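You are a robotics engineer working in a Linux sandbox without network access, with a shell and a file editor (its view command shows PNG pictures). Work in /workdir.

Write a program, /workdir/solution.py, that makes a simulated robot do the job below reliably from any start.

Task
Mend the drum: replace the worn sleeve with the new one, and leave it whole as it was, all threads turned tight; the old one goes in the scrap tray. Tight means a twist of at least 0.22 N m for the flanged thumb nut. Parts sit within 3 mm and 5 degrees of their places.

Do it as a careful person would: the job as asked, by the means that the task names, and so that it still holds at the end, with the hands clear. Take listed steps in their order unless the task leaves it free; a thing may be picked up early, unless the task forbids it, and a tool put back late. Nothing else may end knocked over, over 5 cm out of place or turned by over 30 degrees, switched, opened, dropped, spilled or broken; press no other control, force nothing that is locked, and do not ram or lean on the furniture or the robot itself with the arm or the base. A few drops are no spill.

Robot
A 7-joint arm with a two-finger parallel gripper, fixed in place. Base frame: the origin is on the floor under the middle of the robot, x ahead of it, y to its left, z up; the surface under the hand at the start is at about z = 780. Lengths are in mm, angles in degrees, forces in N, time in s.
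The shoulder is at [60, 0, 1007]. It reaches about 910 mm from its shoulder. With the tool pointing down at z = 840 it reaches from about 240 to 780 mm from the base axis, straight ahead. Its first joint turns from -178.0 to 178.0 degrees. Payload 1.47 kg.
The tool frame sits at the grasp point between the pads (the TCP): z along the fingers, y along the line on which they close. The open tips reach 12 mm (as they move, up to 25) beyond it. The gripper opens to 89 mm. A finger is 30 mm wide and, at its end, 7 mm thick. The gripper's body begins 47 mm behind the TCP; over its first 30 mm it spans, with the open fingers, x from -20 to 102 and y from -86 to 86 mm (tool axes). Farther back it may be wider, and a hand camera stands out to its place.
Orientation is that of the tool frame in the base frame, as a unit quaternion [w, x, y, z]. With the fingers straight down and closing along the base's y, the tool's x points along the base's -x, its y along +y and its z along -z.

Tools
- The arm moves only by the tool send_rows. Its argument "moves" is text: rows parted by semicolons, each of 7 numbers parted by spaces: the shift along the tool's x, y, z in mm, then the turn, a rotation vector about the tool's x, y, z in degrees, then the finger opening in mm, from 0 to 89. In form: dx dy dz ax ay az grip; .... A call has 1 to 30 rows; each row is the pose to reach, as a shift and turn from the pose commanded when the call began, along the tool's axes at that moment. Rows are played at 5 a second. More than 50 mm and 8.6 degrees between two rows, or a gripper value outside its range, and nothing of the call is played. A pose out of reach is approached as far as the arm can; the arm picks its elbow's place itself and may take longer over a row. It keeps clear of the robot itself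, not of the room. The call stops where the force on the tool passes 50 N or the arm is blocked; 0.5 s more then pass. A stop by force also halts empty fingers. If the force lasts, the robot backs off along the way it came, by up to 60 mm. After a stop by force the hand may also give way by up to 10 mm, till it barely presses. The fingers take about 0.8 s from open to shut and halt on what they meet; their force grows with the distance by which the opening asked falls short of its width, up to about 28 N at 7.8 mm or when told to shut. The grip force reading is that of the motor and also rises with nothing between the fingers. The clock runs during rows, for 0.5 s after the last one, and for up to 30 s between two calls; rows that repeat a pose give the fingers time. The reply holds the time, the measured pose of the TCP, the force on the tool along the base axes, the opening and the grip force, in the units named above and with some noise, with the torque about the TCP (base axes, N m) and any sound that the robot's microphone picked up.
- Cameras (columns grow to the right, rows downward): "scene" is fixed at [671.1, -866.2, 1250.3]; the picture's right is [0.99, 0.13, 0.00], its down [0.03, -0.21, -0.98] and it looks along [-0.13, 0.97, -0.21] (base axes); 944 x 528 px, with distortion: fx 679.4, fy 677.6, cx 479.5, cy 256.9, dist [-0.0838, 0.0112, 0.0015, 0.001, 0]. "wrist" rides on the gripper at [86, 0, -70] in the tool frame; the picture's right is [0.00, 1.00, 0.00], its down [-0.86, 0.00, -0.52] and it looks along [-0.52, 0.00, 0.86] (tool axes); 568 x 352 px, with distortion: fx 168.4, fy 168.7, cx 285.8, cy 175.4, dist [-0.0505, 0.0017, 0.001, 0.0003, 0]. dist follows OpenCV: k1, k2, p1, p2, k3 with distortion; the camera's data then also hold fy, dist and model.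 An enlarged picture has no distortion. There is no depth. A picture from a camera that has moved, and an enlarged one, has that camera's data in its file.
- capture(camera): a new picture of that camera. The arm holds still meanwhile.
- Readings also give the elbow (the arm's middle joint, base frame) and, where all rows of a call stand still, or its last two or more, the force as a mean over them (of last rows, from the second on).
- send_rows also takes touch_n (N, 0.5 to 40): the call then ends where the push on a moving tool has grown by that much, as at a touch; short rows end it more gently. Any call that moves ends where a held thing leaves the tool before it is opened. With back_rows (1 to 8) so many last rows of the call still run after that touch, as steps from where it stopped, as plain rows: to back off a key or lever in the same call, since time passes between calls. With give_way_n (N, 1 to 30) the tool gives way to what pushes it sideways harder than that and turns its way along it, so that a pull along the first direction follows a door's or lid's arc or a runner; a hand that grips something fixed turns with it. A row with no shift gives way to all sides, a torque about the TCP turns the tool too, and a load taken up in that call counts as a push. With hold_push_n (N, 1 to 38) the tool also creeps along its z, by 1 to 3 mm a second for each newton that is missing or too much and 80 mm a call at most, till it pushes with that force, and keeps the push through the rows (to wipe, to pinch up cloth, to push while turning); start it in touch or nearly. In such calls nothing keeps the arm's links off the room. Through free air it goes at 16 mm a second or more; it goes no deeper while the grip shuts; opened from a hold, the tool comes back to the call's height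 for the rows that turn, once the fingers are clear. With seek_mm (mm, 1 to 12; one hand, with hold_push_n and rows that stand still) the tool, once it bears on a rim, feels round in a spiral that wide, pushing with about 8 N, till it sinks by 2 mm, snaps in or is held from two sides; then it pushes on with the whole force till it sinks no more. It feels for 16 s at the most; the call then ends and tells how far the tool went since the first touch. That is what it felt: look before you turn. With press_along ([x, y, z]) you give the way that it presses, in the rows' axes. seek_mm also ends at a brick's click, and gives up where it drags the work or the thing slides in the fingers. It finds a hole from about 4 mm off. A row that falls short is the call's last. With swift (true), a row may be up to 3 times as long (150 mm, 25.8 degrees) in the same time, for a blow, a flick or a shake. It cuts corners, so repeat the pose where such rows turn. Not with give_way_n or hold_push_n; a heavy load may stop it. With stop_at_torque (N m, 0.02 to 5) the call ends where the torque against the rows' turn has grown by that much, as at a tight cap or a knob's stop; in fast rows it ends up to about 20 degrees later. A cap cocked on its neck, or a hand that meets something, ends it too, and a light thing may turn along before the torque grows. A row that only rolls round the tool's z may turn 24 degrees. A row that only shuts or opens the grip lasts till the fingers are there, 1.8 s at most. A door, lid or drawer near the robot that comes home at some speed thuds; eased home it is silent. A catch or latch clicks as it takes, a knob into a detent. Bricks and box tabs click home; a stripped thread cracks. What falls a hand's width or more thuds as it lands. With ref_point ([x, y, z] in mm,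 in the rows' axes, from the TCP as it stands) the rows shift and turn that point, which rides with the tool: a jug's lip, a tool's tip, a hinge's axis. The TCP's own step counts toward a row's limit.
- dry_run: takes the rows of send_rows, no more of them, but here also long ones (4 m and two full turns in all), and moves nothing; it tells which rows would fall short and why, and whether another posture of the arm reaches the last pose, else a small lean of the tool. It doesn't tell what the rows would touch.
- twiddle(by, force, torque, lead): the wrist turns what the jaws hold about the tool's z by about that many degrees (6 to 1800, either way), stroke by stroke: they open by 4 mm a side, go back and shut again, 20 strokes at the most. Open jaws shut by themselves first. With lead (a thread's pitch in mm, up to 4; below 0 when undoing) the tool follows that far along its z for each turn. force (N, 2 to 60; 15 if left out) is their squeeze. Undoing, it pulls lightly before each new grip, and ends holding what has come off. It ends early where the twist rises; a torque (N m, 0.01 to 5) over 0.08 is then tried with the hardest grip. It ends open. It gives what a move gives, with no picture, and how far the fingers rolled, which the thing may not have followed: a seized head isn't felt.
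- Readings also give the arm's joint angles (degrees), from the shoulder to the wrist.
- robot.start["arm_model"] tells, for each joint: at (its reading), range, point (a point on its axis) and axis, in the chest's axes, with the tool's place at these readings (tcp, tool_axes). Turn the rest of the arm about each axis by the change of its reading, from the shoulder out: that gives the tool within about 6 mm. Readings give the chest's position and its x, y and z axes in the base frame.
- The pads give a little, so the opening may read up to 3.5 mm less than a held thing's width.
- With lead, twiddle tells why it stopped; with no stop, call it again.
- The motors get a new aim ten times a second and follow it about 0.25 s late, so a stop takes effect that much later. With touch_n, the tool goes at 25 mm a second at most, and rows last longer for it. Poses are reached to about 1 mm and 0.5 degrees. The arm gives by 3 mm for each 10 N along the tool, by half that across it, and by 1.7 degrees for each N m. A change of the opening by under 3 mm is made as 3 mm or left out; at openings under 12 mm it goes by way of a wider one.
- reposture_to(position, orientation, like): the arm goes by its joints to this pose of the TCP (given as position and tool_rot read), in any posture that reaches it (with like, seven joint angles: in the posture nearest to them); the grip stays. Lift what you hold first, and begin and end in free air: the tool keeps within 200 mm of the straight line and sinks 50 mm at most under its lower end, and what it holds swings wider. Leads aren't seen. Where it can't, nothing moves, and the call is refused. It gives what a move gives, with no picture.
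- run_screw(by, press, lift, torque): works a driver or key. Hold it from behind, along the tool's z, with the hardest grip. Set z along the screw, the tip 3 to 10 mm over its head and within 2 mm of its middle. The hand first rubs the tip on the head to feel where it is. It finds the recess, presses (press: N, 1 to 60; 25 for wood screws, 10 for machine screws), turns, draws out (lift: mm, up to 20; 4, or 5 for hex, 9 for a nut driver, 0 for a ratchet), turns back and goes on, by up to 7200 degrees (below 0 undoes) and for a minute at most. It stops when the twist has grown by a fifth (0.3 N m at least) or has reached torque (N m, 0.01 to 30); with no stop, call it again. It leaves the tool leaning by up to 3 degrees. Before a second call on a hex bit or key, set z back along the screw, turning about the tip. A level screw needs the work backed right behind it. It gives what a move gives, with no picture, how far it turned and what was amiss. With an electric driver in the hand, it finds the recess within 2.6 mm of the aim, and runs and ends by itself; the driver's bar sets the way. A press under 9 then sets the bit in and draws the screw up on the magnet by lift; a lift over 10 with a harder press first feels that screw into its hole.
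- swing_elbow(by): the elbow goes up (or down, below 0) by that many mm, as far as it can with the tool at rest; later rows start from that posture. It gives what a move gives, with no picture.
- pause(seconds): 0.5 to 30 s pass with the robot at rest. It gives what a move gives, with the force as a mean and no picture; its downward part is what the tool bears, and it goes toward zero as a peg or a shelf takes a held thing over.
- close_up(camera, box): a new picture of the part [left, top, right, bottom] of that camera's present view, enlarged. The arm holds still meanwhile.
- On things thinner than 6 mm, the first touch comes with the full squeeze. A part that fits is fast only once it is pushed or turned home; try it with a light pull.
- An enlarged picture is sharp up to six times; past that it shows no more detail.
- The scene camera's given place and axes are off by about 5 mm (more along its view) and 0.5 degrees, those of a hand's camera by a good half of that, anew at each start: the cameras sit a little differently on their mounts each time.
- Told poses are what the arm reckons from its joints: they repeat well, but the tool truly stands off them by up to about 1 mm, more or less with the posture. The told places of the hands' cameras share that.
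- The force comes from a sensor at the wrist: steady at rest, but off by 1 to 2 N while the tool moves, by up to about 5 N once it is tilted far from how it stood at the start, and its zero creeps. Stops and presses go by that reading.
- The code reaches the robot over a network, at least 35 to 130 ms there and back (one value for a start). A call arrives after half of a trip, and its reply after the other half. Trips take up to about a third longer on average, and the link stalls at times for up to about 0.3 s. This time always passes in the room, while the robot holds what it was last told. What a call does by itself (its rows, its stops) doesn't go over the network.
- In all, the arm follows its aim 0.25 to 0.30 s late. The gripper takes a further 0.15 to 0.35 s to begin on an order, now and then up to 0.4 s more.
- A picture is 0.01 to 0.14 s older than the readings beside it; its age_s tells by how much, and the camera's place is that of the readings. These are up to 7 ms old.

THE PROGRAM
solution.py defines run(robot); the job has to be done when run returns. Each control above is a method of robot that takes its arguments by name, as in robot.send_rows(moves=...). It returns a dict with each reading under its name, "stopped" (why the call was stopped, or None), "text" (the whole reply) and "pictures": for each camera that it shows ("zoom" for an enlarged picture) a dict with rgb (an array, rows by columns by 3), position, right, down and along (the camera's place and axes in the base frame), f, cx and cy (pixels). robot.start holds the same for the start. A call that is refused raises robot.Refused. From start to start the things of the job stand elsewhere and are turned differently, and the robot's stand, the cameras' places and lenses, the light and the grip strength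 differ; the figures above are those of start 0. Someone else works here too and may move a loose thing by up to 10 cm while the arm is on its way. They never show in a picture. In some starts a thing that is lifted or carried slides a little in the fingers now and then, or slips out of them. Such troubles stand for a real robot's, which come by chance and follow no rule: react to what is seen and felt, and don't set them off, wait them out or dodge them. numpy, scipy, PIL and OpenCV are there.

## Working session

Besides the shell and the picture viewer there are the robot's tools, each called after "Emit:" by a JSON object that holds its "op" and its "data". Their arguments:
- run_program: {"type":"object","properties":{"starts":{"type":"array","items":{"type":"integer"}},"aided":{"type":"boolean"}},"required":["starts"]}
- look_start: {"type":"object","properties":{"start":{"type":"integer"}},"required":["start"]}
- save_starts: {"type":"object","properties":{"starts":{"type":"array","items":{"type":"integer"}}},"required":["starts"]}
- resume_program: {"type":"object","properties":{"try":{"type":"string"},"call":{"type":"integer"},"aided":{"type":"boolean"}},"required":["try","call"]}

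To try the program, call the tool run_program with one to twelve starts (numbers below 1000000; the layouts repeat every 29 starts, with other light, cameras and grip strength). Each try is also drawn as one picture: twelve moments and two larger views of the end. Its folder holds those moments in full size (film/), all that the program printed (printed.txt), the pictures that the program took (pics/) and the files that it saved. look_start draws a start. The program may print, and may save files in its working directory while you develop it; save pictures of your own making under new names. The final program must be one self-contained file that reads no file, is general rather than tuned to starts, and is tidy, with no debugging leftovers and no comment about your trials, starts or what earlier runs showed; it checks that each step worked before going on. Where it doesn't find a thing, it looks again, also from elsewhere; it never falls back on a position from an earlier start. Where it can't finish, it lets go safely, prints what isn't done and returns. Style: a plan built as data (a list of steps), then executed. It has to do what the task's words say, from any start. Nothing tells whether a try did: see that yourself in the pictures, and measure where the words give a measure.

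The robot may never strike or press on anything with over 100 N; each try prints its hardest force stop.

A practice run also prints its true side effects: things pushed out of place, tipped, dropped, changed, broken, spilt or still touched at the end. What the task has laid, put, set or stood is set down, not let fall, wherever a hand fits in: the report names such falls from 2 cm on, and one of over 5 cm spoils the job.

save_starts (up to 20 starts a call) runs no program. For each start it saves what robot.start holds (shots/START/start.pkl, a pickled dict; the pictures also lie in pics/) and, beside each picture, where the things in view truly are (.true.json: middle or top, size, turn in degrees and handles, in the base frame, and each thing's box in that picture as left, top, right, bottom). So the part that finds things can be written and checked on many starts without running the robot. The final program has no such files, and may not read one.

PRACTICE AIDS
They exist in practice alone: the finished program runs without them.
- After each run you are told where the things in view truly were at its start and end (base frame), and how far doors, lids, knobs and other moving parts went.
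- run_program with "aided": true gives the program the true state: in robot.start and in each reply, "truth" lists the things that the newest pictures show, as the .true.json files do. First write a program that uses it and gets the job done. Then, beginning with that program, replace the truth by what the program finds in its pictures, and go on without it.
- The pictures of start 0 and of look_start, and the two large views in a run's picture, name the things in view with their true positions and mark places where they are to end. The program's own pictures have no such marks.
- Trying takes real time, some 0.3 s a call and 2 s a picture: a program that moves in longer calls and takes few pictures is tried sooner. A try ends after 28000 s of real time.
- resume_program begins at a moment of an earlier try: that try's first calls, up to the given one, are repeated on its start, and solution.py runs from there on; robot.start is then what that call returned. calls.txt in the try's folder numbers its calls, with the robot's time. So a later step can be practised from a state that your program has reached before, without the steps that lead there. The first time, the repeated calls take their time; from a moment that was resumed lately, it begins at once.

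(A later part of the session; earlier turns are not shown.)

```bash
cd /workdir && cat src/c_arm.py src/d_map.py
```

```text
class Chain:
    """Kinematics of the arm with its elbow up, for batches of poses."""

    def __init__(self, start):
        model = start['arm_model']
        chest = np.array(start['chest position'])
        self.at = np.array(model['at'])
        self.points = np.array(model['point']) + chest
        self.axes = np.array(model['axis']) / length(np.array(model['axis']))[:, None]
        self.tcp = np.array(model['tcp']) + chest
        self.tool = Rotation.from_matrix(np.array(model['tool_axes']).T).as_matrix()
        self.shoulder = self.points[0]

    def forward(self, joints):
        """Joint points, joint axes, TCP and tool axes."""
        turned = np.tile(np.eye(3), (len(joints), 1, 1))
        place = before = self.shoulder
        points, axes = [], []
        for point, axis, angle in zip(self.points, self.axes, (joints - self.at).T):
            place, before = place + turned @ (point - before), point
            points.append(place)
            axes.append(turned @ axis)
            turned = turned @ turn(angle[:, None] * axis)
        return np.stack(points, 1), np.stack(axes, 1), place + turned @ (self.tcp - before), turned @ self.tool

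    def solve(self, place, axes):
        """Joint angles for the poses, and which of them are reached."""
        place, axes = np.reshape(place, (-1, 3)), np.reshape(axes, (-1, 3, 3))
        joints = np.tile([0.0, 20, 0, 80, 0, 70, 0], (len(place), 1))
        joints[:, 0] = bearing(place - 247 * axes[:, :, 2] - self.shoulder)
        joints[:, 6] = wrap(joints[:, 0] - bearing(axes[:, :, 0]))
        free = [0, 1, 3, 4, 5, 6]
        for _ in range(16):
            points, hinges, tcp, tool = self.forward(joints)
            error = np.hstack([(place - tcp) / 300, np.radians(turn_vector(axes @ tool.transpose(0, 2, 1)))])
            effect = np.concatenate([np.cross(hinges, tcp[:, None] - points) / 300, hinges], 2)[:, free]
            step = np.linalg.solve(effect @ effect.transpose(0, 2, 1) + 1e-3 * np.eye(6), effect @ error[..., None])
            joints[:, free] += np.degrees(step / np.maximum(1, np.abs(step).max(1, keepdims=True) / 0.4))[..., 0]
        joints[:, 4:] = wrap(joints[:, 4:])
        return joints, length(error) < 3e-3

    def within_reach(self, places, axes):
        """The places of the TCP, drawn toward the shoulder as far as the arm's length asks for."""
        wrist = places + axes @ WRIST - self.shoulder
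        farthest = np.sqrt(np.maximum(640 ** 2 - wrist[..., 2] ** 2, 0))
        return places - wrist * FLAT * np.maximum(1 - farthest / length(wrist * FLAT), 0)[..., None]


class Arm:
    """Moves the tool in base coordinates and keeps the latest readings."""

    def __init__(self, robot):
        self.robot = robot
        self.chain = Chain(robot.start)
        self.opening = 89.0
        self.note(robot.start)
        self.accept()

    def note(self, reply):
        self.place = np.array(reply['position'], float)
        self.axes = Rotation.from_quat(np.roll(reply['tool_rot'], -1)).as_matrix()
        self.force = np.array(reply.get('mean force') or reply['ft_force'], float)
        self.torque = np.array(reply['wrist_torque'], float)
        self.width = reply['gripper_width']
        self.joints = np.array(reply['joint angles'], float)
        self.stopped = reply.get('stopped') or next((key for key in reply if key.startswith('out of reach')), None)

    def accept(self):
        """Take the measured pose as the one that the next rows count from."""
        self.aim, self.aim_axes = self.place, self.axes

    def play(self, poses, **options):
        """Go through the poses, one row each. False if the call was stopped."""
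        for first in range(0, len(poses), 21):
            batch = poses[first:first + 21]
            rows = [[*(place - self.aim) @ self.aim_axes, *turn_vector(self.aim_axes.T @ axes)] for place, axes in batch]
            if not self.send(rows, *batch[-1], **options):
                return False
        return True

    def send(self, rows, place, axes, **options):
        text = '; '.join(' '.join(f'{value:.2f}' for value in [*row, self.opening]) for row in rows)
        self.note(self.robot.send_rows(moves=text, **options))
        self.aim, self.aim_axes = place, axes
        if self.stopped:
            self.accept()
        return not self.stopped

    def follow(self, corners, step=45.0, rest=0, **options):
        """Go through the poses along straight lines, and stand still for some rows at the end."""
        poses = []
        for (here, axes), (there, goal) in itertools.pairwise([(self.aim, self.aim_axes), *corners]):
            swing = turn_vector(axes.T @ goal)
            count = int(max(length(there - here) / step, length(swing) / 8.2)) + 1
            poses += [(here + (there - here) * k / count, axes @ turn(swing * k / count)) for k in range(1, count + 1)]
        return self.play(poses + poses[-1:] * rest, **options)

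    def move(self, place, axes=None, **options):
        return self.follow([(place, self.aim_axes if axes is None else axes)], **options)

    def settle(self, place, axes, slack=0.5):
        """Go to the pose through free air, and correct what the readings show to be left."""
        self.move(place, axes, rest=2)
        for _ in range(3):
            if length(place - self.place) < slack and length(turn_vector(axes.T @ self.axes)) < 0.6 * slack:
                break
            self.accept()
            self.move(place, axes, rest=2)

    def go_level(self, z, step=5.0, **options):
        """Move the TCP straight up or down."""
        return self.move(at_height(self.aim, z), step=step, **options)

    def feel(self):
        """The force on the tool at rest."""
        self.move(self.aim, rest=2)
        return self.force

    def ease(self, unloaded):
        """Give way sideways until what is held no longer presses on the arbor."""
        for _ in range(4):
            push = (self.feel() - unloaded) * FLAT
            if length(push) < 2:
                break
            self.move(self.aim + push * min(0.15, 1.5 / length(push)))

    def roll(self, by, advance=0.0, step=23.5, **options):
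        """Turn clockwise about the tool's z while going along it."""
        count = int(abs(by) / step) + 1
        rows = [[0, 0, advance * k / count, 0, 0, by * k / count] for k in range(1, count + 1)]
        return self.send(rows, self.aim + advance * self.aim_axes[:, 2], self.aim_axes @ turn(by * UP), **options)

    def set_opening(self, opening):
        self.opening = opening
        self.move(self.aim)

    def joint_way(self, place, axes):
        """The largest turn that a joint has to make for the pose."""
        return np.abs(self.chain.solve(place, axes)[0][0] - self.joints).max()

    def repose(self, place, axes):
        """Go to the pose by the joints, ending with the elbow up. False if the robot refuses."""
        like = self.chain.solve(place, axes)[0][0]
        try:
            self.note(self.robot.reposture_to(position=place.tolist(), like=like.tolist(),
                                              orientation=np.roll(Rotation.from_matrix(axes).as_quat(), 1).tolist()))
        except self.robot.Refused:
            return False
        self.accept()
        return True


class Eye:
    """The wrist camera."""

    def __init__(self, arm):
        picture = arm.robot.start['pictures']['wrist']
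        first = View(picture)
        self.arm, self.lens, self.distortion = arm, first.lens, np.array(picture['dist'], float)
        self.size = np.array(first.rgb.shape[1::-1])
        self.place, self.axes = (first.place - arm.place) @ arm.axes, arm.axes.T @ first.axes
        self.mount = np.zeros(6)

    def look(self, target=None, reach=0.0, load=()):
        """The whole view, or an enlarged one of what lies within reach of the target."""
        if target is None:
            picture = self.arm.robot.capture(camera='wrist')['pictures']['wrist']
        else:
            middle = ((target - self.arm.place) @ self.arm.axes - self.place) @ self.axes
            ways = np.array([way for way in itertools.product((-1, 0, 1), repeat=3) if any(way)])
            ball = middle + reach * ways / length(ways)[:, None]
            rays = np.clip(ball / np.maximum(ball[:, 2:], 1), [-2, -1.3, 1], [2, 1.3, 1])
            pixels = cv2.projectPoints(rays, np.zeros(3), np.zeros(3), self.lens, self.distortion)[0][:, 0]
            box = [*np.clip(pixels.min(0), 0, self.size - 41), *np.clip(pixels.max(0), 40, self.size - 1)]
            picture = self.arm.robot.close_up(camera='wrist', box=[int(value) for value in box])['pictures']['zoom']
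        view = View(picture).remount(self.mount)
        view.sight = open_sight(view, self.arm, load)
        return view

    def calibrate(self, views, part, guess):
        """Find how the camera sits on its mount from views of one upright part; gives that part's foot."""
        mark = 0.7 * part.height * UP
        for reach in (16, 6, 4):
            marks = [view.project(locate(view, part, guess, reach)[0] + mark) for view in views]

            def misses(unknown):
                foot = np.append(unknown[6:], guess[2])
                off = [(view.remount(unknown[:6]).project(foot + mark) - pixel) * length(foot - view.place) / view.lens[0, 0]
                       for view, pixel in zip(views, marks)]
                return np.concatenate([*off, unknown[:3] / 12, unknown[3:6]])

            fit = optimize.least_squares(misses, [*self.mount, *guess[:2]], loss='soft_l1', f_scale=0.4)
            self.mount, guess = fit.x[:6], np.append(fit.x[6:], guess[2])
            spread = np.abs(misses(fit.x)[:-6]).max()
        if spread > 2:
            self.mount = np.zeros(6)
            raise Trouble('the views of the drum do not agree')
        return guess
def hand_points(opening):
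    """Points on the outline of the hand and its camera, in tool axes."""
    half, tip = opening / 2, np.interp(opening, [30, 50, 66, 89], [25.5, 23.5, 20, 12.5])
    knuckle = np.interp(opening, [0, 89], [62, 86])

    def box(x0, x1, z0, z1):
        return [(x0, z0), (x1, z0), (x1, z1), (x0, z1)]

    solids = [([(-16, tip - 41), (16, tip - 41), (16, tip - 2), (14, tip), (-14, tip), (-16, tip - 2)], half, half + 8),
              (box(-10, 10, tip - 55, tip - 14), half + 15, half + 15),
              (box(-9, 9, -50, tip - 52), half + 22, half + 30),
              (box(-8, 8, -72, -47), 58, knuckle),
              ([(-21, -47), (29, -47), (29, -85), (38, -120), (38, -160), (-38, -160), (-33, -100), (-23, -80)], 0, 51),
              (box(-56, -33, -118, -81), 0, 17),
              ([(75, -80), (97, -66), (109, -86), (87, -101), (37, -130)], 0, 15)]
    points = []
    for corners, inner, outer in solids:
        corners = np.array(corners, float)
        for a, b in zip(corners, np.roll(corners, 1, 0)):
            for x, z in np.linspace(a, b, int(length(b - a) / 10) + 1, endpoint=False):
                points += [(x, side * y, z) for y in np.linspace(inner, outer, int((outer - inner) / 11 + 1.9))
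                           for side in (-1, 1)]
    return np.unique(points, axis=0)


def open_sight(view, arm, load=()):
    """Mask of the pixels of a wrist picture that the hand and its load do not hide."""
    points = hand_points(arm.width)
    points = np.vstack([points[(points[:, 2] > -100) & (points[:, 0] < 40)], *load]) @ arm.axes.T + arm.place
    mask = np.ones(view.rgb.shape[:2], np.float32)
    for pixel, depth in zip(view.project(points), (points - view.place) @ view.axes[:, 2]):
        if depth > 10:
            cv2.circle(mask, pixel.astype(int).tolist(), int(8 * view.lens[0, 0] / depth), 0, -1)
    return mask


class Relief:
    """Height of all that stands round a place, and the bare table there, from overlapping pictures."""
    CELL = 5.0
    REACH = 520.0
    LEVELS = np.arange(0.0, 281.0, 5.0)

    def __init__(self, pairs, middle):
        self.cells = grid(middle, self.REACH, self.CELL, TABLE)
        shape = (len(self.LEVELS), *self.cells.shape[:2])
        empty, surface = np.zeros(shape, np.int16), np.zeros(shape, np.int16)
        for one, other in pairs:
            lookup = self.match(one, other)
            for k, level in enumerate(self.LEVELS):
                stretch = (one.place[2] - TABLE) / (one.place[2] - TABLE - level)
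                above = level - lookup(one.place + (self.cells - one.place) * stretch)
                empty[k] += above > (15 if k else 80)
                surface[k] += np.abs(above) <= 15
        self.table = (surface[0] >= 2) & (surface[0] > 3 * empty[0])
        levels = self.LEVELS[:, None, None]
        lowest_air = np.where((empty >= 2) & (empty > surface), levels, self.LEVELS[-1] + 15).min(0)
        highest_solid = np.where((surface >= 3) & (surface > empty), levels, 0).max(0)
        self.height = ndimage.median_filter(np.maximum(lowest_air, highest_solid) - 12, 3)

    @staticmethod
    def match(one, other, step=2.0, size=700):
        """Stereo: gives for a point of the table's plane the height of what the first view sees there."""
        base = length((other.place - one.place) * FLAT)
        along = (other.place - one.place) * FLAT / base
        frame = np.array([along, np.cross(UP, along), UP])
        corner = at_height(one.place, TABLE) - size / 2 * step * (frame[0] + frame[1])
        rows, columns = np.indices((size, size), np.float32)
        textures, sights = [], []
        for view in (one, other):
            onto = view.lens @ view.axes.T @ np.column_stack([*step * frame[:2], corner - view.place])
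            grey, sight = (cv2.warpPerspective(image, onto, (size, size), flags=cv2.INTER_LINEAR | cv2.WARP_INVERSE_MAP)
                           for image in (np.log(view.rgb.mean(-1, np.float32) + 15), view.sight))
            sight *= onto[2, 0] * columns + onto[2, 1] * rows + onto[2, 2] > 1
            detail = cv2.GaussianBlur(grey, (0, 0), 0.8) - cv2.GaussianBlur(grey, (0, 0), 4)
            detail /= np.sqrt(cv2.GaussianBlur(detail ** 2, (0, 0), 3) + 1e-4)
            textures.append(np.clip(128 + 30 * detail * sight, 0, 255).astype(np.uint8))
            sights.append(sight)
        matcher = cv2.StereoSGBM_create(-32, 112, 7, P1=600, P2=6000, disp12MaxDiff=1, preFilterCap=63,
                                        uniquenessRatio=8, speckleWindowSize=100, speckleRange=1)
        shift = matcher.compute(*textures).astype(np.float32) / 16
        valid = (shift >= -32) & (sights[0] * cv2.remap(sights[1], columns - shift, rows, cv2.INTER_LINEAR) > 0.99)
        heights = np.where(valid, (one.place[2] - TABLE) * shift / np.maximum(base / step + shift, 1), np.nan)
        heights -= np.median(heights[np.abs(heights) < 30]) if np.any(np.abs(heights) < 30) else 0

        def lookup(points):
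            index = (points - corner) @ frame.T / step
            return ndimage.map_coordinates(heights, [index[..., 1], index[..., 0]], order=0, cval=np.nan)
        return lookup


def distance_field(height, cell):
    """Distance to a height map at each level and cell; below 0 inside it."""
    levels = np.arange(0, height.max() + 60, cell, dtype=np.float32)
    field = np.full((len(levels), *height.shape), 500, np.float32)
    for k, level in enumerate(levels[levels <= height.max()]):
        solid = height >= level
        aside = ndimage.distance_transform_edt(~solid, cell).astype(np.float32)
        np.minimum(field[k:], np.hypot(aside, (levels[k:] - level)[:, None, None]), out=field[k:])
        field[k, solid] = cell - ndimage.distance_transform_edt(solid, cell)[solid]
    return field
```

```bash
cd /workdir && cat src/e_parts.py src/f_bench.py
```

```text
@dataclass(frozen=True)
class Hold:
    """A grip on an upright part: the hand's lean, and how far the grip point is over the foot and off the axis."""
    tilt: float
    level: float
    aside: float = 0.0

    def offset(self, heading):
        return self.level * UP + self.aside * toward(heading)


@dataclass(eq=False)
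class Part:
    """A round part. Its rims are (radius, height); foot and axis tell where it is."""
    name: str
    colour: str | None
    rims: tuple
    radius: float
    bore: float
    hold: Hold = None
    foot: np.ndarray = None
    axis: np.ndarray = None

    @property
    def height(self):
        return self.rims[-1][1]

    @property
    def girth(self):
        return max(self.rims)[0]

    @property
    def opening(self):
        return 2 * self.radius + 15

    @property
    def middle(self):
        return self.foot + self.height / 2 * self.axis


def make_parts():
    sleeve = dict(rims=((24.7, 0), (24.7, 32)), radius=25, bore=6.7, hold=Hold(40, 28))
    ring = dict(rims=((19.1, 0), (20, 0.9), (20, 11.1), (19.1, 12)), radius=20, bore=7, hold=Hold(40, 22))
    nut = dict(rims=((20.8, 0), (20.8, 3.2), (17.1, 10), (17.1, 19.7)), radius=17, bore=4, hold=Hold(0, 21))
    parts = [Part('worn sleeve', None, **sleeve), Part('lower ring', None, **ring),
             Part('blue sleeve', 'blue', **sleeve), Part('upper ring', None, **ring),
             Part('yellow sleeve', 'yellow', **sleeve), Part('nut', 'brass', **nut),
             Part('new sleeve', 'red', **sleeve)]
    return {part.name: part for part in parts}


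def outline(part, feet, axes, eye):
    """Points and directions of a part's edges for many poses, and which of them face the eye."""
    feet, axes = feet[:, None], np.broadcast_to(axes, feet.shape)[:, None]
    level = np.sum((eye - feet) * axes, -1, keepdims=True)
    out = eye - feet - level * axes
    away = np.maximum(length(out)[..., None], 1e-6)
    near = out / away
    side = np.cross(axes, near)
    points, directions, shown = [], [], []

    def circle(radius, z, count, wall):
        angle = np.linspace(0, 2 * np.pi, count, endpoint=False)[:, None]
        points.append(feet + z * axes + radius * (np.cos(angle) * near + np.sin(angle) * side))
        directions.append((np.cos(angle) * side - np.sin(angle) * near) * 2 * np.pi * radius / count)
        over_face = (z == part.height) * (level - z) - (z == 0) * level
        face = np.clip(2 * radius * over_face / away - 0.3, 0, 1)
        shown.append(np.maximum(face, wall & (np.cos(angle) * away > radius)))

    for rim in part.rims:
        circle(*rim, 36, True)
    circle(part.bore, np.where(level > 0, part.height, 0), 16, False)
    for (radius, bottom), (upper, top) in itertools.pairwise(part.rims):
        cosine = np.minimum(radius / away, 1)
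        for sign in (-1, 1) if radius == upper else ():
            rim = feet + radius * (cosine * near + sign * np.sqrt(1 - cosine ** 2) * side)
            points.append(rim + np.linspace(bottom, top, 7)[1:-1, None] * axes)
            directions.append(np.broadcast_to(axes * (top - bottom) / 5, points[-1].shape))
            shown.append(np.repeat(cosine < 1, 5, 1))
    return np.concatenate(points, 1), np.concatenate(directions, 1), np.concatenate(shown, 1)[..., 0]


def edge_score(view, part, feet, axes, slack, sharp=False, summed=False):
    """How well the picture's edges follow the part's outline, for many poses: up to 1 unless summed."""
    pixels_per_mm = view.lens[0, 0] / max(np.median((feet - view.place) @ view.axes[:, 2]), 50)
    field = view.edges(round(max(slack * pixels_per_mm, 0.6), 1), sharp)
    axes, scores = np.broadcast_to(axes, feet.shape), []
    for first in range(0, len(feet), 2000):
        points, directions, shown = outline(part, feet[first:first + 2000], axes[first:first + 2000], view.place)
        pixels = view.project(points)
        run = (view.project(points + directions) - pixels) @ [1, 1j]
        found = ndimage.map_coordinates(field, [pixels[..., 1], pixels[..., 0]], order=1)
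        weight = shown * np.abs(run) * length(points - view.place) + 1e-9
        match = -np.real(found * np.exp(-2j * np.angle(run)))
        scores.append(np.sum((match - 0.08) * weight, 1) if summed else np.average(match, 1, weight))
    return np.concatenate(scores)


def locate(view, part, guess, reach):
    """Foot of an upright part within reach of the guess, and how sure that is, from 0 to 1."""
    feet = grid(guess, reach, 2.0, guess[2]).reshape(-1, 3)
    foot = feet[edge_score(view, part, feet, UP, 0.7).argmax()]
    for span, step in ((2.0, 0.5), (0.5, 0.1)):
        feet = grid(foot, span, step, foot[2]).reshape(-1, 3)
        foot = feet[edge_score(view, part, feet, UP, 0.6, sharp=True).argmax()]
    return foot, edge_score(view, part, foot[None], UP, 0.5)[0]


def locate_in_hand(view, part, foot, heading):
    """Foot of a held part that should be upright at that foot, and how far it has tipped toward the heading."""
    pose, frame, middle = np.zeros(4), turn(heading * UP), foot + part.height / 2 * UP
    for spans, counts, slack in (((10, 0, 12, 24), (11, 1, 25, 13), 0.6), ((3, 1, 1, 4), (9, 5, 7, 9), 0.35),
                                 ((0.8, 0.2, 0.3, 1.5), (7, 3, 5, 7), 0.25)):
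        poses = pose + list(itertools.product(*(np.linspace(-s, s, n) for s, n in zip(spans, counts))))
        axes = turn(np.outer(poses[:, 3], frame[:, 1])) @ UP
        feet = middle + poses[:, :3] @ frame.T - part.height / 2 * axes
        likely = 1 - length(poses / [100, 1000, 150, 250])
        best = (edge_score(view, part, feet, axes, slack, sharp=True, summed=True) * likely).argmax()
        pose = poses[best]
    return feet[best], pose[3], edge_score(view, part, feet[[best]], axes[best], 0.4)[0]


def find_square(views, colour, side, guess, reach):
    """Middle and turn of a level square of the colour, and how clearly it stands out."""
    plane = grid(guess, reach + side, 3.0, guess[2])
    seen = sum(view.sample(view.sight, plane) for view in views)
    tint = sum(view.sample(view.sight * view.tint(colour), plane) for view in views) / np.maximum(seen, 1)
    allowed, found = length(plane - guess) <= reach, []
    for angle in range(0, 90, 3):
        beyond = np.abs(grid([0, 0], side, 3.0, 0) @ turn(angle * UP)).max(-1) - side / 2
        inner, outer = (beyond > -12) & (beyond <= 0), (beyond > 0) & (beyond < 12)
        middle, score = best_of(plane, cv2.filter2D(tint, -1, inner / inner.sum() - outer / outer.sum()) - ~allowed)
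        found.append((middle, angle, score))
    return max(found, key=lambda entry: entry[2])
def beyond_square(points, middle, angle, side):
    """How far the points lie outside a level square; below 0 inside it."""
    over = np.abs((points - middle) @ turn(angle * UP))[..., :2] - side / 2
    return length(np.maximum(over, 0)) + np.minimum(over.max(-1), 0)


def beyond_cylinder(points, foot, axis, radius, height):
    level = (points - foot) @ axis
    aside = length(points - foot - level[..., None] * axis) - radius
    return np.hypot(np.maximum(aside, 0), np.maximum(np.abs(level - height / 2) - height / 2, 0))


def suits_arbor(part, hold, level):
    """Whether the part can be brought down the arbor to that level with that hold."""
    if not part.hold.tilt:
        return abs(hold.tilt) < 2.5 and abs(hold.aside) < 1.5 and hold.level < part.hold.level + 5
    hand = (hand_points(2 * part.radius) - GRIP) @ lean(0, hold.tilt).T + hold.offset(0)
    return hand[:, 2].min() > -3 and length(hand[hand[:, 2] < ARBOR_TIP + 5 - level] * FLAT).min() > 9


@dataclass
class Grasp:
    """The tool's axes for a hold on a part at that foot, and the room that is left round the hand."""
    foot: np.ndarray
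    hold: Hold
    axes: np.ndarray
    room: float = 0.0
    cost: float = 0.0

    def place(self, foot):
        """Where the TCP is when the part stands at that foot."""
        return foot + self.hold.offset(bearing(self.axes[:, 0])) - self.axes @ GRIP


class Bench:
    """What is known of the things on the table, and where the hand fits between them."""

    def __init__(self, chain):
        self.chain = chain
        self.parts = make_parts()
        self.arbor, self.tray, self.relief = np.zeros(3), None, None
        self.block_turn = self.tray_turn = 0.0
        self.stack = [Part('collar', None, ((22, 0), (22, 5), (21.3, 6)), radius=22, bore=6, foot=BLOCK_TOP * UP, axis=UP)]
        for part in list(self.parts.values())[:-1]:
            self.mount(part, self.stack_top())
        self.taken_spots = []

    def stack_top(self):
        return self.stack[-1].foot[2] + self.stack[-1].height

    def mount(self, part, level):
        part.foot, part.axis = at_height(self.arbor, level), UP
        self.stack.append(part)

    def set_arbor(self, place):
        self.arbor = at_height(place, TABLE)
        for part in self.stack:
            part.foot = at_height(place, part.foot[2])

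    def loose_parts(self):
        return [part for part in self.parts.values() if part.axis is not None and part not in self.stack]

    def ground(self, points):
        """Height of what a part would stand on at the points."""
        return np.select([beyond_square(points, self.arbor, self.block_turn, BLOCK_SIDE) < 0,
                          beyond_square(points, self.tray, self.tray_turn, TRAY_SIDE) < 0],
                         [BLOCK_TOP, TRAY_FLOOR], TABLE)

    def set_relief(self, relief):
        """Keep the relief as the map of all that is not a thing of the job."""
        cells, height = relief.cells, relief.height
        known = (height < 65) & ((beyond_square(cells, self.arbor, self.block_turn, BLOCK_SIDE) < 18)
                                 | (beyond_square(cells, self.tray, self.tray_turn, TRAY_SIDE) < 20))
        known |= length(cells - self.arbor) < 50
        for part in self.loose_parts():
            known |= (length((cells - part.middle) * FLAT) < 45) & (TABLE + height < part.middle[2] + 45)
        height = np.where(known | (height < 20), -1, ndimage.grey_closing(height, 9) + 8)
        self.relief, self.distance = relief, distance_field(height, relief.CELL)
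        top = ndimage.binary_opening(ndimage.binary_closing(relief.table | known | (height > 0), iterations=2), iterations=3)
        self.from_edge = ndimage.distance_transform_edt(top, relief.CELL)

    def room(self, points, skip=()):
        """Free distance round the points. That to the job's own things counts more, as they are known better."""
        index = (points - self.relief.cells[0, 0]) / self.relief.CELL
        other = ndimage.map_coordinates(self.distance, np.moveaxis(index, -1, 0)[::-1], order=1, mode='nearest')
        z = points[..., 2]
        block = np.maximum(beyond_square(points, self.arbor, self.block_turn, BLOCK_SIDE), 0)
        wall = np.maximum(np.abs(beyond_square(points, self.tray, self.tray_turn, TRAY_SIDE) + 2) - 5, 0)
        own = [np.hypot(block, np.maximum(z - BLOCK_TOP, 0)), np.hypot(wall, np.maximum(z - TRAY_RIM, 0))]
        if 'drum' not in skip:
            own.append(beyond_cylinder(points, self.arbor, UP, 8, ARBOR_TIP - TABLE))
            own.append(beyond_cylinder(points, self.arbor, UP, 25, self.stack_top() - TABLE))
        own += [beyond_cylinder(points, part.foot, part.axis, part.girth, part.height)
                for part in self.loose_parts() if part not in skip]
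        return np.minimum(other, 2.5 * np.min(own, 0))

    def arm_room(self, joints, opening, skip=(), load=()):
        """Least room round the hand, its load and the forearm, for each set of joint angles."""
        points, hinges, tcp, tool = self.chain.forward(joints)
        hand = np.vstack([hand_points(opening), *load])
        wrist = points[:, 5]
        balls = [(tcp - back * tool[:, :, 2], 38) for back in (185, 215, 245)]
        balls += [(wrist + aside * hinges[:, 5], 48) for aside in (-35, 0, 35)]
        balls += [(wrist - back * hinges[:, 4], 55) for back in (60, 120, 180, 240)]
        rooms = [self.room(middle, skip) - radius for middle, radius in balls]
        rooms = [np.where(middle[:, 2] - radius > TABLE + 320, 99, room) for room, (middle, radius) in zip(rooms, balls)]
        rooms.append(np.concatenate([self.room(tcp[k:k + 200, None] + hand @ tool[k:k + 200].transpose(0, 2, 1), skip).min(1)
                                     for k in range(0, len(tcp), 200)]))
        return np.min(rooms, 0)

    def strain(self, points, axes):
        """Joint angles that bring the grip point to the points, and how awkward they are."""
        joints, reached = self.chain.solve(points - axes @ GRIP, axes)
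        low, high = np.array([-150, -15, -90, 35, -85, 35, -130]), np.array([150, 80, 90, 128, 85, 135, 130])
        over = np.maximum(np.maximum(low - joints, joints - high), 0)
        return joints, np.where(reached & (over.max(1) < 22), (over ** 2).sum(1) / 30, np.inf)

    def swing(self, point, axes):
        """How far the camera's side is turned from the line between shoulder and point."""
        return wrap(bearing(axes[:, 0]) - bearing(point - self.chain.shoulder))

    def grasp(self, part, feet, hold, swing=None, costs=0.0, spacing=5, skip=()):
        """The best way for the hand to come straight down on the part at one of the feet, or None."""
        feet = np.reshape(feet, (-1, 3))
        swings = np.arange(-160, 161, spacing)
        headings = (bearing(feet - self.chain.shoulder)[:, None] + swings).ravel()
        detour = 0 * swings if swing is None else np.abs(swings - swing) / 35
        costs = ((costs + np.zeros(len(feet)))[:, None] + detour).ravel()
        feet = np.repeat(feet, len(swings), 0)
        points, axes = feet + hold.offset(headings), lean(headings, hold.tilt)
        joints, strain = self.strain(points, axes)
        costs += strain + self.strain(at_height(points, HOVER), axes)[1]
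        fit = np.flatnonzero(np.isfinite(costs))
        if not len(fit):
            return None
        room = self.arm_room(joints[fit], part.opening, (part, *skip))
        costs = costs[fit] + 600 / np.clip(room, 0.1, 50)
        best = costs.argmin()
        return Grasp(feet[fit[best]], hold, axes[fit[best]], room[best], costs[best]) if room[best] > 3 else None

    def arbor_grasp(self, part, level, hold):
        return self.grasp(part, at_height(self.arbor, level), hold, skip=['drum'])

    def tray_grasp(self, part, hold):
        return self.grasp(part, at_height(self.tray, TRAY_FLOOR), hold)

    def table_grasp(self, part, swing=None):
        """The grasp for a loose part: with its proper hold, or with another one where room is short."""
        best = self.grasp(part, part.foot, part.hold, swing)
        if best and best.room > 10:
            return best
        for tilt, aside, depth in itertools.product((40, 25, 10, 0, -15, -30), (0, -8, 8), (part.height / 2 + 4, 7)):
            tips = turn([0, -abs(tilt), 0])[2] @ [14, 0, 13]
            grasp = self.grasp(part, part.foot, Hold(tilt, part.height - depth + tips, aside), swing,
                               15 + (100 + 8 * abs(tilt)) / depth)
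            if grasp and (best is None or grasp.cost < best.cost):
                best = grasp
        return best

    def vantage(self, target, slant, swing):
        """A grip point and tool axes from which the camera sees the target that far off the fingers' line."""
        swings, tilts = np.array(list(itertools.product(range(-135, 136, 15), (0, 20, -20, -35)))).T
        headings = bearing(target - self.chain.shoulder) + swings
        axes = lean(headings, tilts)
        over = HOVER + 10 - target[2] + (axes @ (CAMERA - GRIP))[:, 2:]
        eyes = target + over * (UP + np.tan(np.radians(slant + tilts))[:, None] * toward(headings))
        points = eyes + axes @ (GRIP - CAMERA)
        joints, strain = self.strain(points, axes)
        sight = self.room(np.linspace(target, eyes, 12)[3:], self.loose_parts()).min(0)
        costs = (strain + np.abs(swings - swing) / 35 + np.abs(tilts) / 3 - np.clip(sight, 0, 60) / 3
                 + 1e3 * (self.arm_room(joints, 89) < 15))
        best = costs.argmin()
        return (points[best], axes[best]) if costs[best] < 500 else None

    def lanes(self):
        """Points that the hand has yet to pass at the drum, at the tray and at the new sleeve."""
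        worn, new = self.parts['worn sleeve'], self.parts['new sleeve']
        grasps = [self.arbor_grasp(worn, SEAT, worn.hold), worn in self.stack and self.tray_grasp(worn, worn.hold),
                  new in self.loose_parts() and self.grasp(new, new.foot, new.hold)]
        points = np.vstack([self.arbor] + [g.place(g.foot) + hand_points(new.opening) @ g.axes.T for g in grasps if g])
        return points[points[:, 2] < TABLE + 50]

    def free_spot(self, part, hold, swing):
        """The grasp at a bare spot of the table where the part is out of the way."""
        spots, from_edge = self.relief.cells[::5, ::5].reshape(-1, 3), self.from_edge[::5, ::5].ravel()
        gap = np.min([self.room(spots + 15 * UP, (part,)),
                      beyond_square(spots, self.arbor, self.block_turn, BLOCK_SIDE),
                      beyond_square(spots, self.tray, self.tray_turn, TRAY_SIDE),
                      *(length((spots - other.middle) * FLAT) - other.girth
                        for other in self.loose_parts() if other is not part),
                      *(length(spots - taken) - 30 for taken in self.taken_spots)], 0)
        lane = length((spots[:, None] - self.lanes()) * FLAT).min(1)
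        over_things = self.room(np.linspace(self.arbor, spots, 12) + 100 * UP, ('drum',)).min(0) < 25
        costs = (length(spots - self.arbor) / 20 + 40 * (lane < 45) + 6 * over_things
                 - np.minimum(gap, 70) / 3 - np.minimum(from_edge, 150) / 5)
        order = [k for k in np.argsort(costs) if gap[k] > 45 and from_edge[k] > 65]
        for first in range(0, len(order), 100):
            some = order[first:first + 100]
            grasp = self.grasp(part, spots[some], hold, swing, costs[some], 20)
            if grasp and grasp.room > 15:
                return grasp
        return None
```

```bash
cd /workdir && sed -n 1,420p src/g_job.py
```

```text
class Job:
    """The steps of the plan."""
    STROKE, FLATS = 270.0, 45.0  # A stroke at the nut is a whole number of its flats.

    def __init__(self, robot):
        self.robot = robot
        self.arm = Arm(robot)
        self.eye = Eye(self.arm)
        self.bench = Bench(self.arm.chain)
        self.shoulder = self.arm.chain.shoulder
        self.held = self.hold = None
        self.unloaded = np.zeros(3)

    # Moving about

    def swing(self):
        return self.bench.swing(self.arm.aim, self.arm.aim_axes)

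    def load(self):
        """Points on the held part, in tool axes."""
        if not self.held:
            return []
        rim = self.held.girth * toward(np.arange(0, 360, 20)) - self.hold.offset(0)
        return [GRIP + (rim + z * UP) @ lean(0, self.hold.tilt) for z in np.linspace(0, self.held.height, 4)]

    def rise(self):
        arm = self.arm
        level = HOVER - (arm.aim_axes @ GRIP)[2]
        if arm.aim[2] < level - 1:
            arm.follow([(at_height(arm.aim, min(arm.aim[2] + 10, level)), arm.aim_axes),
                        (at_height(arm.aim, level), arm.aim_axes)], step=25)

    def travel(self, point, axes):
        """Take the grip point to a point above the things, passing over all that is in the way."""
        arm = self.arm
        self.rise()
        if abs(arm.joints[2]) > 35:
            arm.move(arm.aim + 60 * (UP - toward(bearing(arm.aim - self.shoulder))))
            arm.repose(arm.aim, arm.aim_axes)
        goal = point - axes @ GRIP
        ends = arm.chain.solve([arm.aim, goal], [arm.aim_axes, axes])[0]
        joints = np.linspace(*ends, int(np.abs(ends[1] - ends[0]).max() / 7) + 3)[1:-1]
        places, turns = arm.chain.forward(joints)[2:]
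        lift = np.maximum(HOVER - (places + turns @ GRIP)[:, 2], 0)
        for _ in range(12):
            way = arm.chain.within_reach(places + np.outer(ndimage.maximum_filter1d(lift, 3), UP), turns)
            if not self.bench.relief:
                break
            near = self.bench.arm_room(arm.chain.solve(way, turns)[0], arm.opening, load=self.load()) < 15
            if not near.any():
                break
            lift += 12 * near
        arrived = arm.follow([*zip(way, turns), (goal, axes)], rest=1)
        self.check_grip()
        if not arrived:
            raise Trouble(f'the arm was stopped on its way: {arm.stopped}')

    def hover(self, grasp, what):
        if grasp is None:
            raise Trouble(f'there is no room for the hand at the {what}')
        self.travel(at_height(grasp.place(grasp.foot) + grasp.axes @ GRIP, HOVER), grasp.axes)

    def descend(self, z):
        """Lower the TCP to that height, where it should touch nothing."""
        if not self.arm.go_level(z, touch_n=6):
            self.check_grip()
            raise Trouble('the hand met something on its way down')

    def look_from_above(self, target, reach, slant=20):
        vantage = self.bench.vantage(target, slant, self.swing())
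        if vantage is None:
            return None
        self.travel(*vantage)
        return self.eye.look(target, reach, self.load())

    # Finding things

    def view_from(self, heading, radius, swing, tilt):
        """A whole picture from high above a point given by its heading and distance from the shoulder."""
        arm, axes = self.arm, lean(heading + swing, tilt)
        place = at_height(self.shoulder + radius * toward(heading), TABLE + 440) - axes @ CAMERA
        if arm.joint_way(place, axes) < 30:
            arm.move(place, axes, rest=1)
        elif arm.aim[2] < TABLE + 340 or not arm.repose(place, axes):
            self.travel(place + axes @ GRIP, axes)
        return self.eye.look()

    def spot_drum(self):
        """Rough place of the drum: from the scene camera, else by looking round with the hand."""
        places = grid(self.shoulder, 850, 8, TABLE)
        first = View(self.robot.capture(camera='scene')['pictures']['scene'])
        others = (self.view_from(heading, 450, 120, 0) for heading in range(120, -121, -30))
        for view in itertools.chain([first], others):
            place, score = best_of(places, drum_score([view], places))
            if score > 0.2:
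                return place
        raise Trouble('the drum is nowhere to be seen')

    def find_drum(self):
        """Find the drum, and use it to learn how the wrist camera sits."""
        arm, part = self.arm, self.bench.parts['yellow sleeve']
        place = self.spot_drum()
        heading = bearing(place - self.shoulder)
        radius = max(length((place - self.shoulder) * FLAT) - 100, 430)
        view = self.view_from(heading + np.degrees(180 / radius), radius, 110, 0)
        places = grid(place, 160, 3, TABLE)
        place, score = best_of(places, ndimage.gaussian_filter(drum_score([view], places), 2))
        if score < 0.12:
            raise Trouble('the drum is not where it seemed to be')
        self.bench.set_arbor(place)
        views = []
        for swing, back, up in ((130, 100, 100), (130, 0, 0), (90, 80, 0), (0, 50, 0), (0, 0, 0), (-90, 80, 0), (-130, 0, 0)):
            arm.move(at_height(place - back * toward(heading), HOVER + up), lean(heading + swing), rest=1)
            views.append(self.eye.look(part.middle, 50))
        self.bench.set_arbor(self.eye.calibrate(views, part, part.foot))

    def survey(self):
        """Map the table round the drum from two arcs of views, and find the tray and the new sleeve."""
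        bench = self.bench
        heading, radius = bearing(bench.arbor - self.shoulder), length((bench.arbor - self.shoulder) * FLAT)
        arcs = [[self.view_from(heading + np.degrees(way * aside / far), far, swing, tilt)
                 for aside in range(-240, 241, 80)]
                for far, swing, tilt, way in ((max(radius - 180, 400), -90, -15, 1),
                                              (np.clip(radius + 30, 590, 690), 0, -22, -1))]
        views = arcs[0] + arcs[1]
        places = grid(bench.arbor, 130, 4, TABLE)
        if length(best_of(places, drum_score(views, places))[0] - bench.arbor) > 15:
            self.find_drum()
            raise Trouble('the drum has been moved')
        bench.block_turn = find_square(views, 'green', BLOCK_SIDE, at_height(bench.arbor, BLOCK_TOP), 3)[1]
        bench.tray, bench.tray_turn, score = find_square(views, 'orange', TRAY_SIDE, at_height(bench.arbor, TRAY_RIM), 500)
        if score < 0.12:
            raise Trouble('the scrap tray is nowhere to be seen')
        self.spot_new_sleeve(views)
        pairs = [pair for arc in arcs for way in (1, -1) for pair in itertools.pairwise(arc[::way])]
        bench.set_relief(Relief(pairs, bench.arbor))

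    def spot_new_sleeve(self, views):
        bench, part = self.bench, self.bench.parts['new sleeve']
        feet = grid(bench.arbor, 450, 6, TABLE)
        feet[..., 2] = bench.ground(feet)
        seen = sum(view.sample(view.sight, feet) for view in views)
        tint = sum(view.wall_tint(part.colour, feet, part.radius, part.height) for view in views) / np.maximum(seen, 3)
        places = []
        while len(places) < 10 and tint.max() > 0.1:
            places.append(best_of(feet, tint)[0])
            tint[length(feet - places[-1]) < 45] = 0
        around = [grid(place, 10, 1, place[2]).reshape(-1, 3) for place in places]
        scores = [[] for _ in places]
        for view, k in itertools.product(views, range(len(places))):
            if view.sample(view.sight, places[k][None]) > 0.5:
                scores[k].append(edge_score(view, part, around[k], UP, 1))
        found = [best_of(near, np.mean(some, 0)) for near, some in zip(around, scores) if len(some) > 1]
        foot, score = max(found, key=lambda entry: entry[1], default=(None, 0))
        if score < 0.25:
            raise Trouble('the new sleeve is nowhere to be seen')
        part.foot, part.axis = foot, UP

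    def sight_arbor(self):
        """Find the arbor by the uppermost sleeve or ring on it. False if it is not about where it was."""
        bench = self.bench
        part = [part for part in bench.stack if part.name != 'nut'][-1]
        foot, score = locate(self.eye.look(part.middle, 45), part, part.foot, 14)
        if score > 0.45:
            bench.set_arbor(foot)
        return score > 0.45

    def find_block(self):
        """Look for the drum's block round the place where it was."""
        bench = self.bench
        for slant in (15, 28):
            view = self.look_from_above(at_height(bench.arbor, BLOCK_TOP), 200, slant)
            if view:
                place, angle, score = find_square([view], 'green', BLOCK_SIDE, at_height(bench.arbor, BLOCK_TOP), 150)
                if score > 0.03:
                    bench.block_turn = angle
                    return bench.set_arbor(place)
        raise Trouble('the drum is not where it was')

    def find_tray(self):
        bench = self.bench
        for slant in (8, 20):
            view = self.look_from_above(bench.tray, 220, slant)
            if view:
                place, angle, score = find_square([view], 'orange', TRAY_SIDE, bench.tray, 150)
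                if score > 0.1:
                    moved = length(place - bench.tray) > 25
                    bench.tray, bench.tray_turn = place, angle
                    if not moved:
                        return
        raise Trouble('the scrap tray is not where it was')

    def sight_part(self, view, part, guess, reach):
        """Foot of the part if it stands within reach of the guess, else None."""
        bench = self.bench
        feet = grid(guess, reach, 2.5, TABLE).reshape(-1, 3)
        feet[:, 2] = bench.ground(feet)
        for other in bench.parts.values():
            if other is not part and other.foot is not None:
                feet = feet[length((feet - other.middle) * FLAT) > 30]
        if not len(feet):
            return None
        foot, score = locate(view, part, best_of(feet, edge_score(view, part, feet, UP, 1))[0], 4)
        coloured = not part.colour or view.wall_tint(part.colour, foot[None], part.radius, part.height)[0] > 0.05
        return foot if score > 0.45 and coloured else None

    def search(self, part):
        """Look for a part that is not where it was, ever farther from there."""
        bench, last = self.bench, at_height(part.foot, TABLE)
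        stations = [last + far * toward(float(heading)) for far, spacing in ((0, 360), (170, 60), (340, 30))
                    for heading in range(0, 360, spacing)]
        for station in stations:
            view = self.look_from_above(station, 150)
            foot = self.sight_part(view, part, station, 150) if view else None
            if foot is not None:
                part.foot, part.axis = foot, UP
                return
        raise Trouble(f'the {part.name} is nowhere to be seen')

    # Holding

    def close_on(self, part):
        self.arm.set_opening(2 * part.radius - 12)
        if abs(self.arm.width + 1 - 2 * part.radius) > 4:
            self.arm.set_opening(part.opening)
            raise Trouble(f'the fingers did not get the {part.name}')

    def take(self, part):
        """Note that the gripped part is in the hand, and how it sits there."""
        if part in self.bench.stack:
            self.bench.stack.remove(part)
        self.held = part
        self.note_hold(part.foot, 0)
        part.axis = None

    def note_hold(self, foot, tip):
        arm = self.arm
        upright = turn(bearing(arm.axes[:, 0]) * UP) @ turn([0, tip, 0])
        aside, _, level = (arm.place + arm.axes @ GRIP - foot) @ upright
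        self.hold = Hold(np.degrees(np.arcsin(-arm.axes[2, 0])) - tip, level, aside)

    def check_grip(self):
        arm, part = self.arm, self.held
        if part and 'left' in str(arm.stopped):
            arm.move(arm.aim, rest=5)
        if part and arm.width < 2 * part.radius - 8:
            self.held, part.foot = None, at_height(arm.place, TABLE)
            raise Trouble(f'the {part.name} slipped out of the fingers')

    def has_slid(self):
        """Look at the held part, and note its new hold if it has slid or tipped in the fingers."""
        self.check_grip()
        arm, part, heading = self.arm, self.held, bearing(self.arm.axes[:, 0])
        expected = arm.place + arm.axes @ GRIP - self.hold.offset(heading)
        foot, tip, score = locate_in_hand(self.eye.look(expected + part.height / 2 * UP, 38), part, expected, heading)
        slid = score > 0.5 and (length((foot - expected) * FLAT) > 3 or abs(foot - expected)[2] > 2 or abs(tip) > 2)
        if slid:
            self.note_hold(foot, tip)
        return slid

    def let_go(self):
        part, self.held = self.held, None
        self.arm.set_opening(part.opening)
        self.rise()

    def fetch(self, name):
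        """Get the part into the hand from wherever it is."""
        part = self.bench.parts[name]
        if part in self.bench.stack:
            self.pull_off(part)
        elif self.held is not part:
            self.pick_up(part)
        return part

    def pick_up(self, part):
        arm, bench = self.arm, self.bench
        arm.opening = part.opening
        for _ in range(5):
            grasp = bench.table_grasp(part, self.swing())
            foot = None
            if grasp:
                self.hover(grasp, part.name)
                self.descend(grasp.place(part.foot)[2] + 75)
                arm.feel()
                foot = self.sight_part(self.eye.look(part.middle, 45), part, part.foot, 20)
            if foot is None:
                self.search(part)
                continue
            moved, part.foot = length(foot - part.foot), foot
            if moved < max(grasp.room / 3, 2):
                break
        else:
            raise Trouble(f'the hand does not get at the {part.name}')
        place = grasp.place(foot)
        arm.move(at_height(place, arm.aim[2]))
        self.descend(place[2] + part.height + 3)
        arm.settle(at_height(place, arm.aim[2]), grasp.axes, 1.5)
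        self.descend(place[2])
        arm.settle(place, grasp.axes, 0.8)
        self.close_on(part)
        self.take(part)
        self.rise()

    def set_down(self, choose, what):
        """Stand the held part where choose() tells."""
        arm, part = self.arm, self.held
        for _ in range(3):
            grasp = choose()
            self.hover(grasp, what)
            if not self.has_slid():
                break
        level = grasp.place(grasp.foot)[2]
        self.descend(level + 12)
        if arm.go_level(level - 7, 1.5, touch_n=3):
            raise Trouble(f'the {part.name} found no ground at the {what}')
        self.check_grip()
        part.foot, part.axis = grasp.foot, UP
        self.let_go()

    def put_aside(self):
        self.set_down(lambda: self.bench.free_spot(self.held, self.hold, self.swing()), 'table')

    # At the arbor

    def go_to_arbor(self, part, level, swing):
        """Hover over the arbor, having seen that it is there and how the held part sits."""
        bench = self.bench
        for _ in range(5):
            before, hold = bench.arbor, self.hold if self.held else part.hold
            if not suits_arbor(part, hold, level):
                self.put_aside()
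                raise Trouble(f'the {part.name} has to be gripped anew')
            if part.hold.tilt:
                grasp = bench.arbor_grasp(part, level, hold)
            else:
                grasp = Grasp(before, hold, lean(bearing(before - self.shoulder) + swing))
            self.hover(grasp, 'drum')
            if not self.sight_arbor():
                self.find_block()
            elif length(bench.arbor - before) < 5 and not (self.held and self.has_slid()):
                return grasp
        raise Trouble('the arbor is not to be made out')

    def pull_off(self, part):
        arm, bench = self.arm, self.bench
        arm.opening = part.opening
        grasp = self.go_to_arbor(part, part.foot[2], -self.STROKE / 2)
        place, level = grasp.place(part.foot), arm.aim[2]
        arm.settle(at_height(place, level), grasp.axes, 1.5)
        self.descend(place[2])
        arm.settle(place, grasp.axes, 0.8)
        self.unloaded = arm.force
        self.close_on(part)
        arm.ease(self.unloaded)
        if not part.hold.tilt:
            self.unscrew(part)
            part.foot = part.foot + (arm.place - place) * UP
        self.take(part)
        gripped = arm.aim[2]
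        for _ in range(8):
            free = arm.go_level(level, touch_n=7)
            self.check_grip()
            if free:
                return
            arm.ease(self.unloaded)
        arm.go_level(gripped, touch_n=12)
        bench.mount(part, part.foot[2])
        self.let_go()
        raise Trouble(f'the {part.name} sticks on the arbor')

    def wind_back(self, nut, way):
        """Open the fingers and turn the hand to where a stroke begins; way is 1 for a clockwise stroke."""
        self.arm.set_opening(2 * nut.radius + 11)
        self.arm.roll(self.FLATS * round((self.swing() - way * self.STROKE / 2) / self.FLATS))

    def stroke(self, way, **options):
        return self.arm.roll(way * self.STROKE, way * PITCH * self.STROKE / 360, **options)

    def unscrew(self, nut):
        """Turn the nut stroke by stroke until it follows a light pull."""
        arm = self.arm
        for count in range(1, 16):
            self.stroke(-1)
            if count * self.STROKE > 360 * THREAD / PITCH + 180:
                level = arm.aim[2]
                if arm.go_level(level + 5, 1, touch_n=5) and (arm.feel() - self.unloaded)[2] > -4:
                    return
                arm.go_level(level - 1)
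            self.wind_back(nut, -1)
            self.close_on(nut)
        arm.set_opening(nut.opening)
        raise Trouble('the nut does not come off')

    def thread(self, part):
        """Lower the held part over the arbor until it rests."""
        arm, bench = self.arm, self.bench
        rest = bench.stack_top() + (0 if part.hold.tilt else THREAD)
        for off in ((0, 0), (2, 0), (-2, 0), (0, 2), (0, -2), (4, 0), (-4, 0)):
            grasp = self.go_to_arbor(part, rest, self.STROKE / 2)
            foot = -grasp.place(np.zeros(3))
            over = bench.arbor + turn(bearing(grasp.axes[:, 0]) * UP)[:, :2] @ off
            arm.settle(at_height(over, ARBOR_TIP + 5) - foot, grasp.axes)
            self.unloaded = arm.force
            if self.slip_on(rest, foot[2]):
                return
            arm.ease(self.unloaded)
            arm.go_level(ARBOR_TIP + 5 - foot[2])
        self.put_aside()
        raise Trouble(f'the {part.name} has to be gripped anew')

    def slip_on(self, rest, foot):
        """Feel the way down the arbor. foot is the height of the part's foot over the TCP."""
        arm = self.arm
        if not arm.go_level(ARBOR_TIP - 7 - foot, 2, touch_n=5):
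            self.check_grip()
            return False
        for level in sorted({max(SHOULDER - 8, rest + 5), rest + 5}, reverse=True):
            for push in (6, 9, 12, 15):
                done = arm.go_level(level - foot, 3 if level > SHOULDER - 10 else 5, touch_n=push)
                self.check_grip()
```

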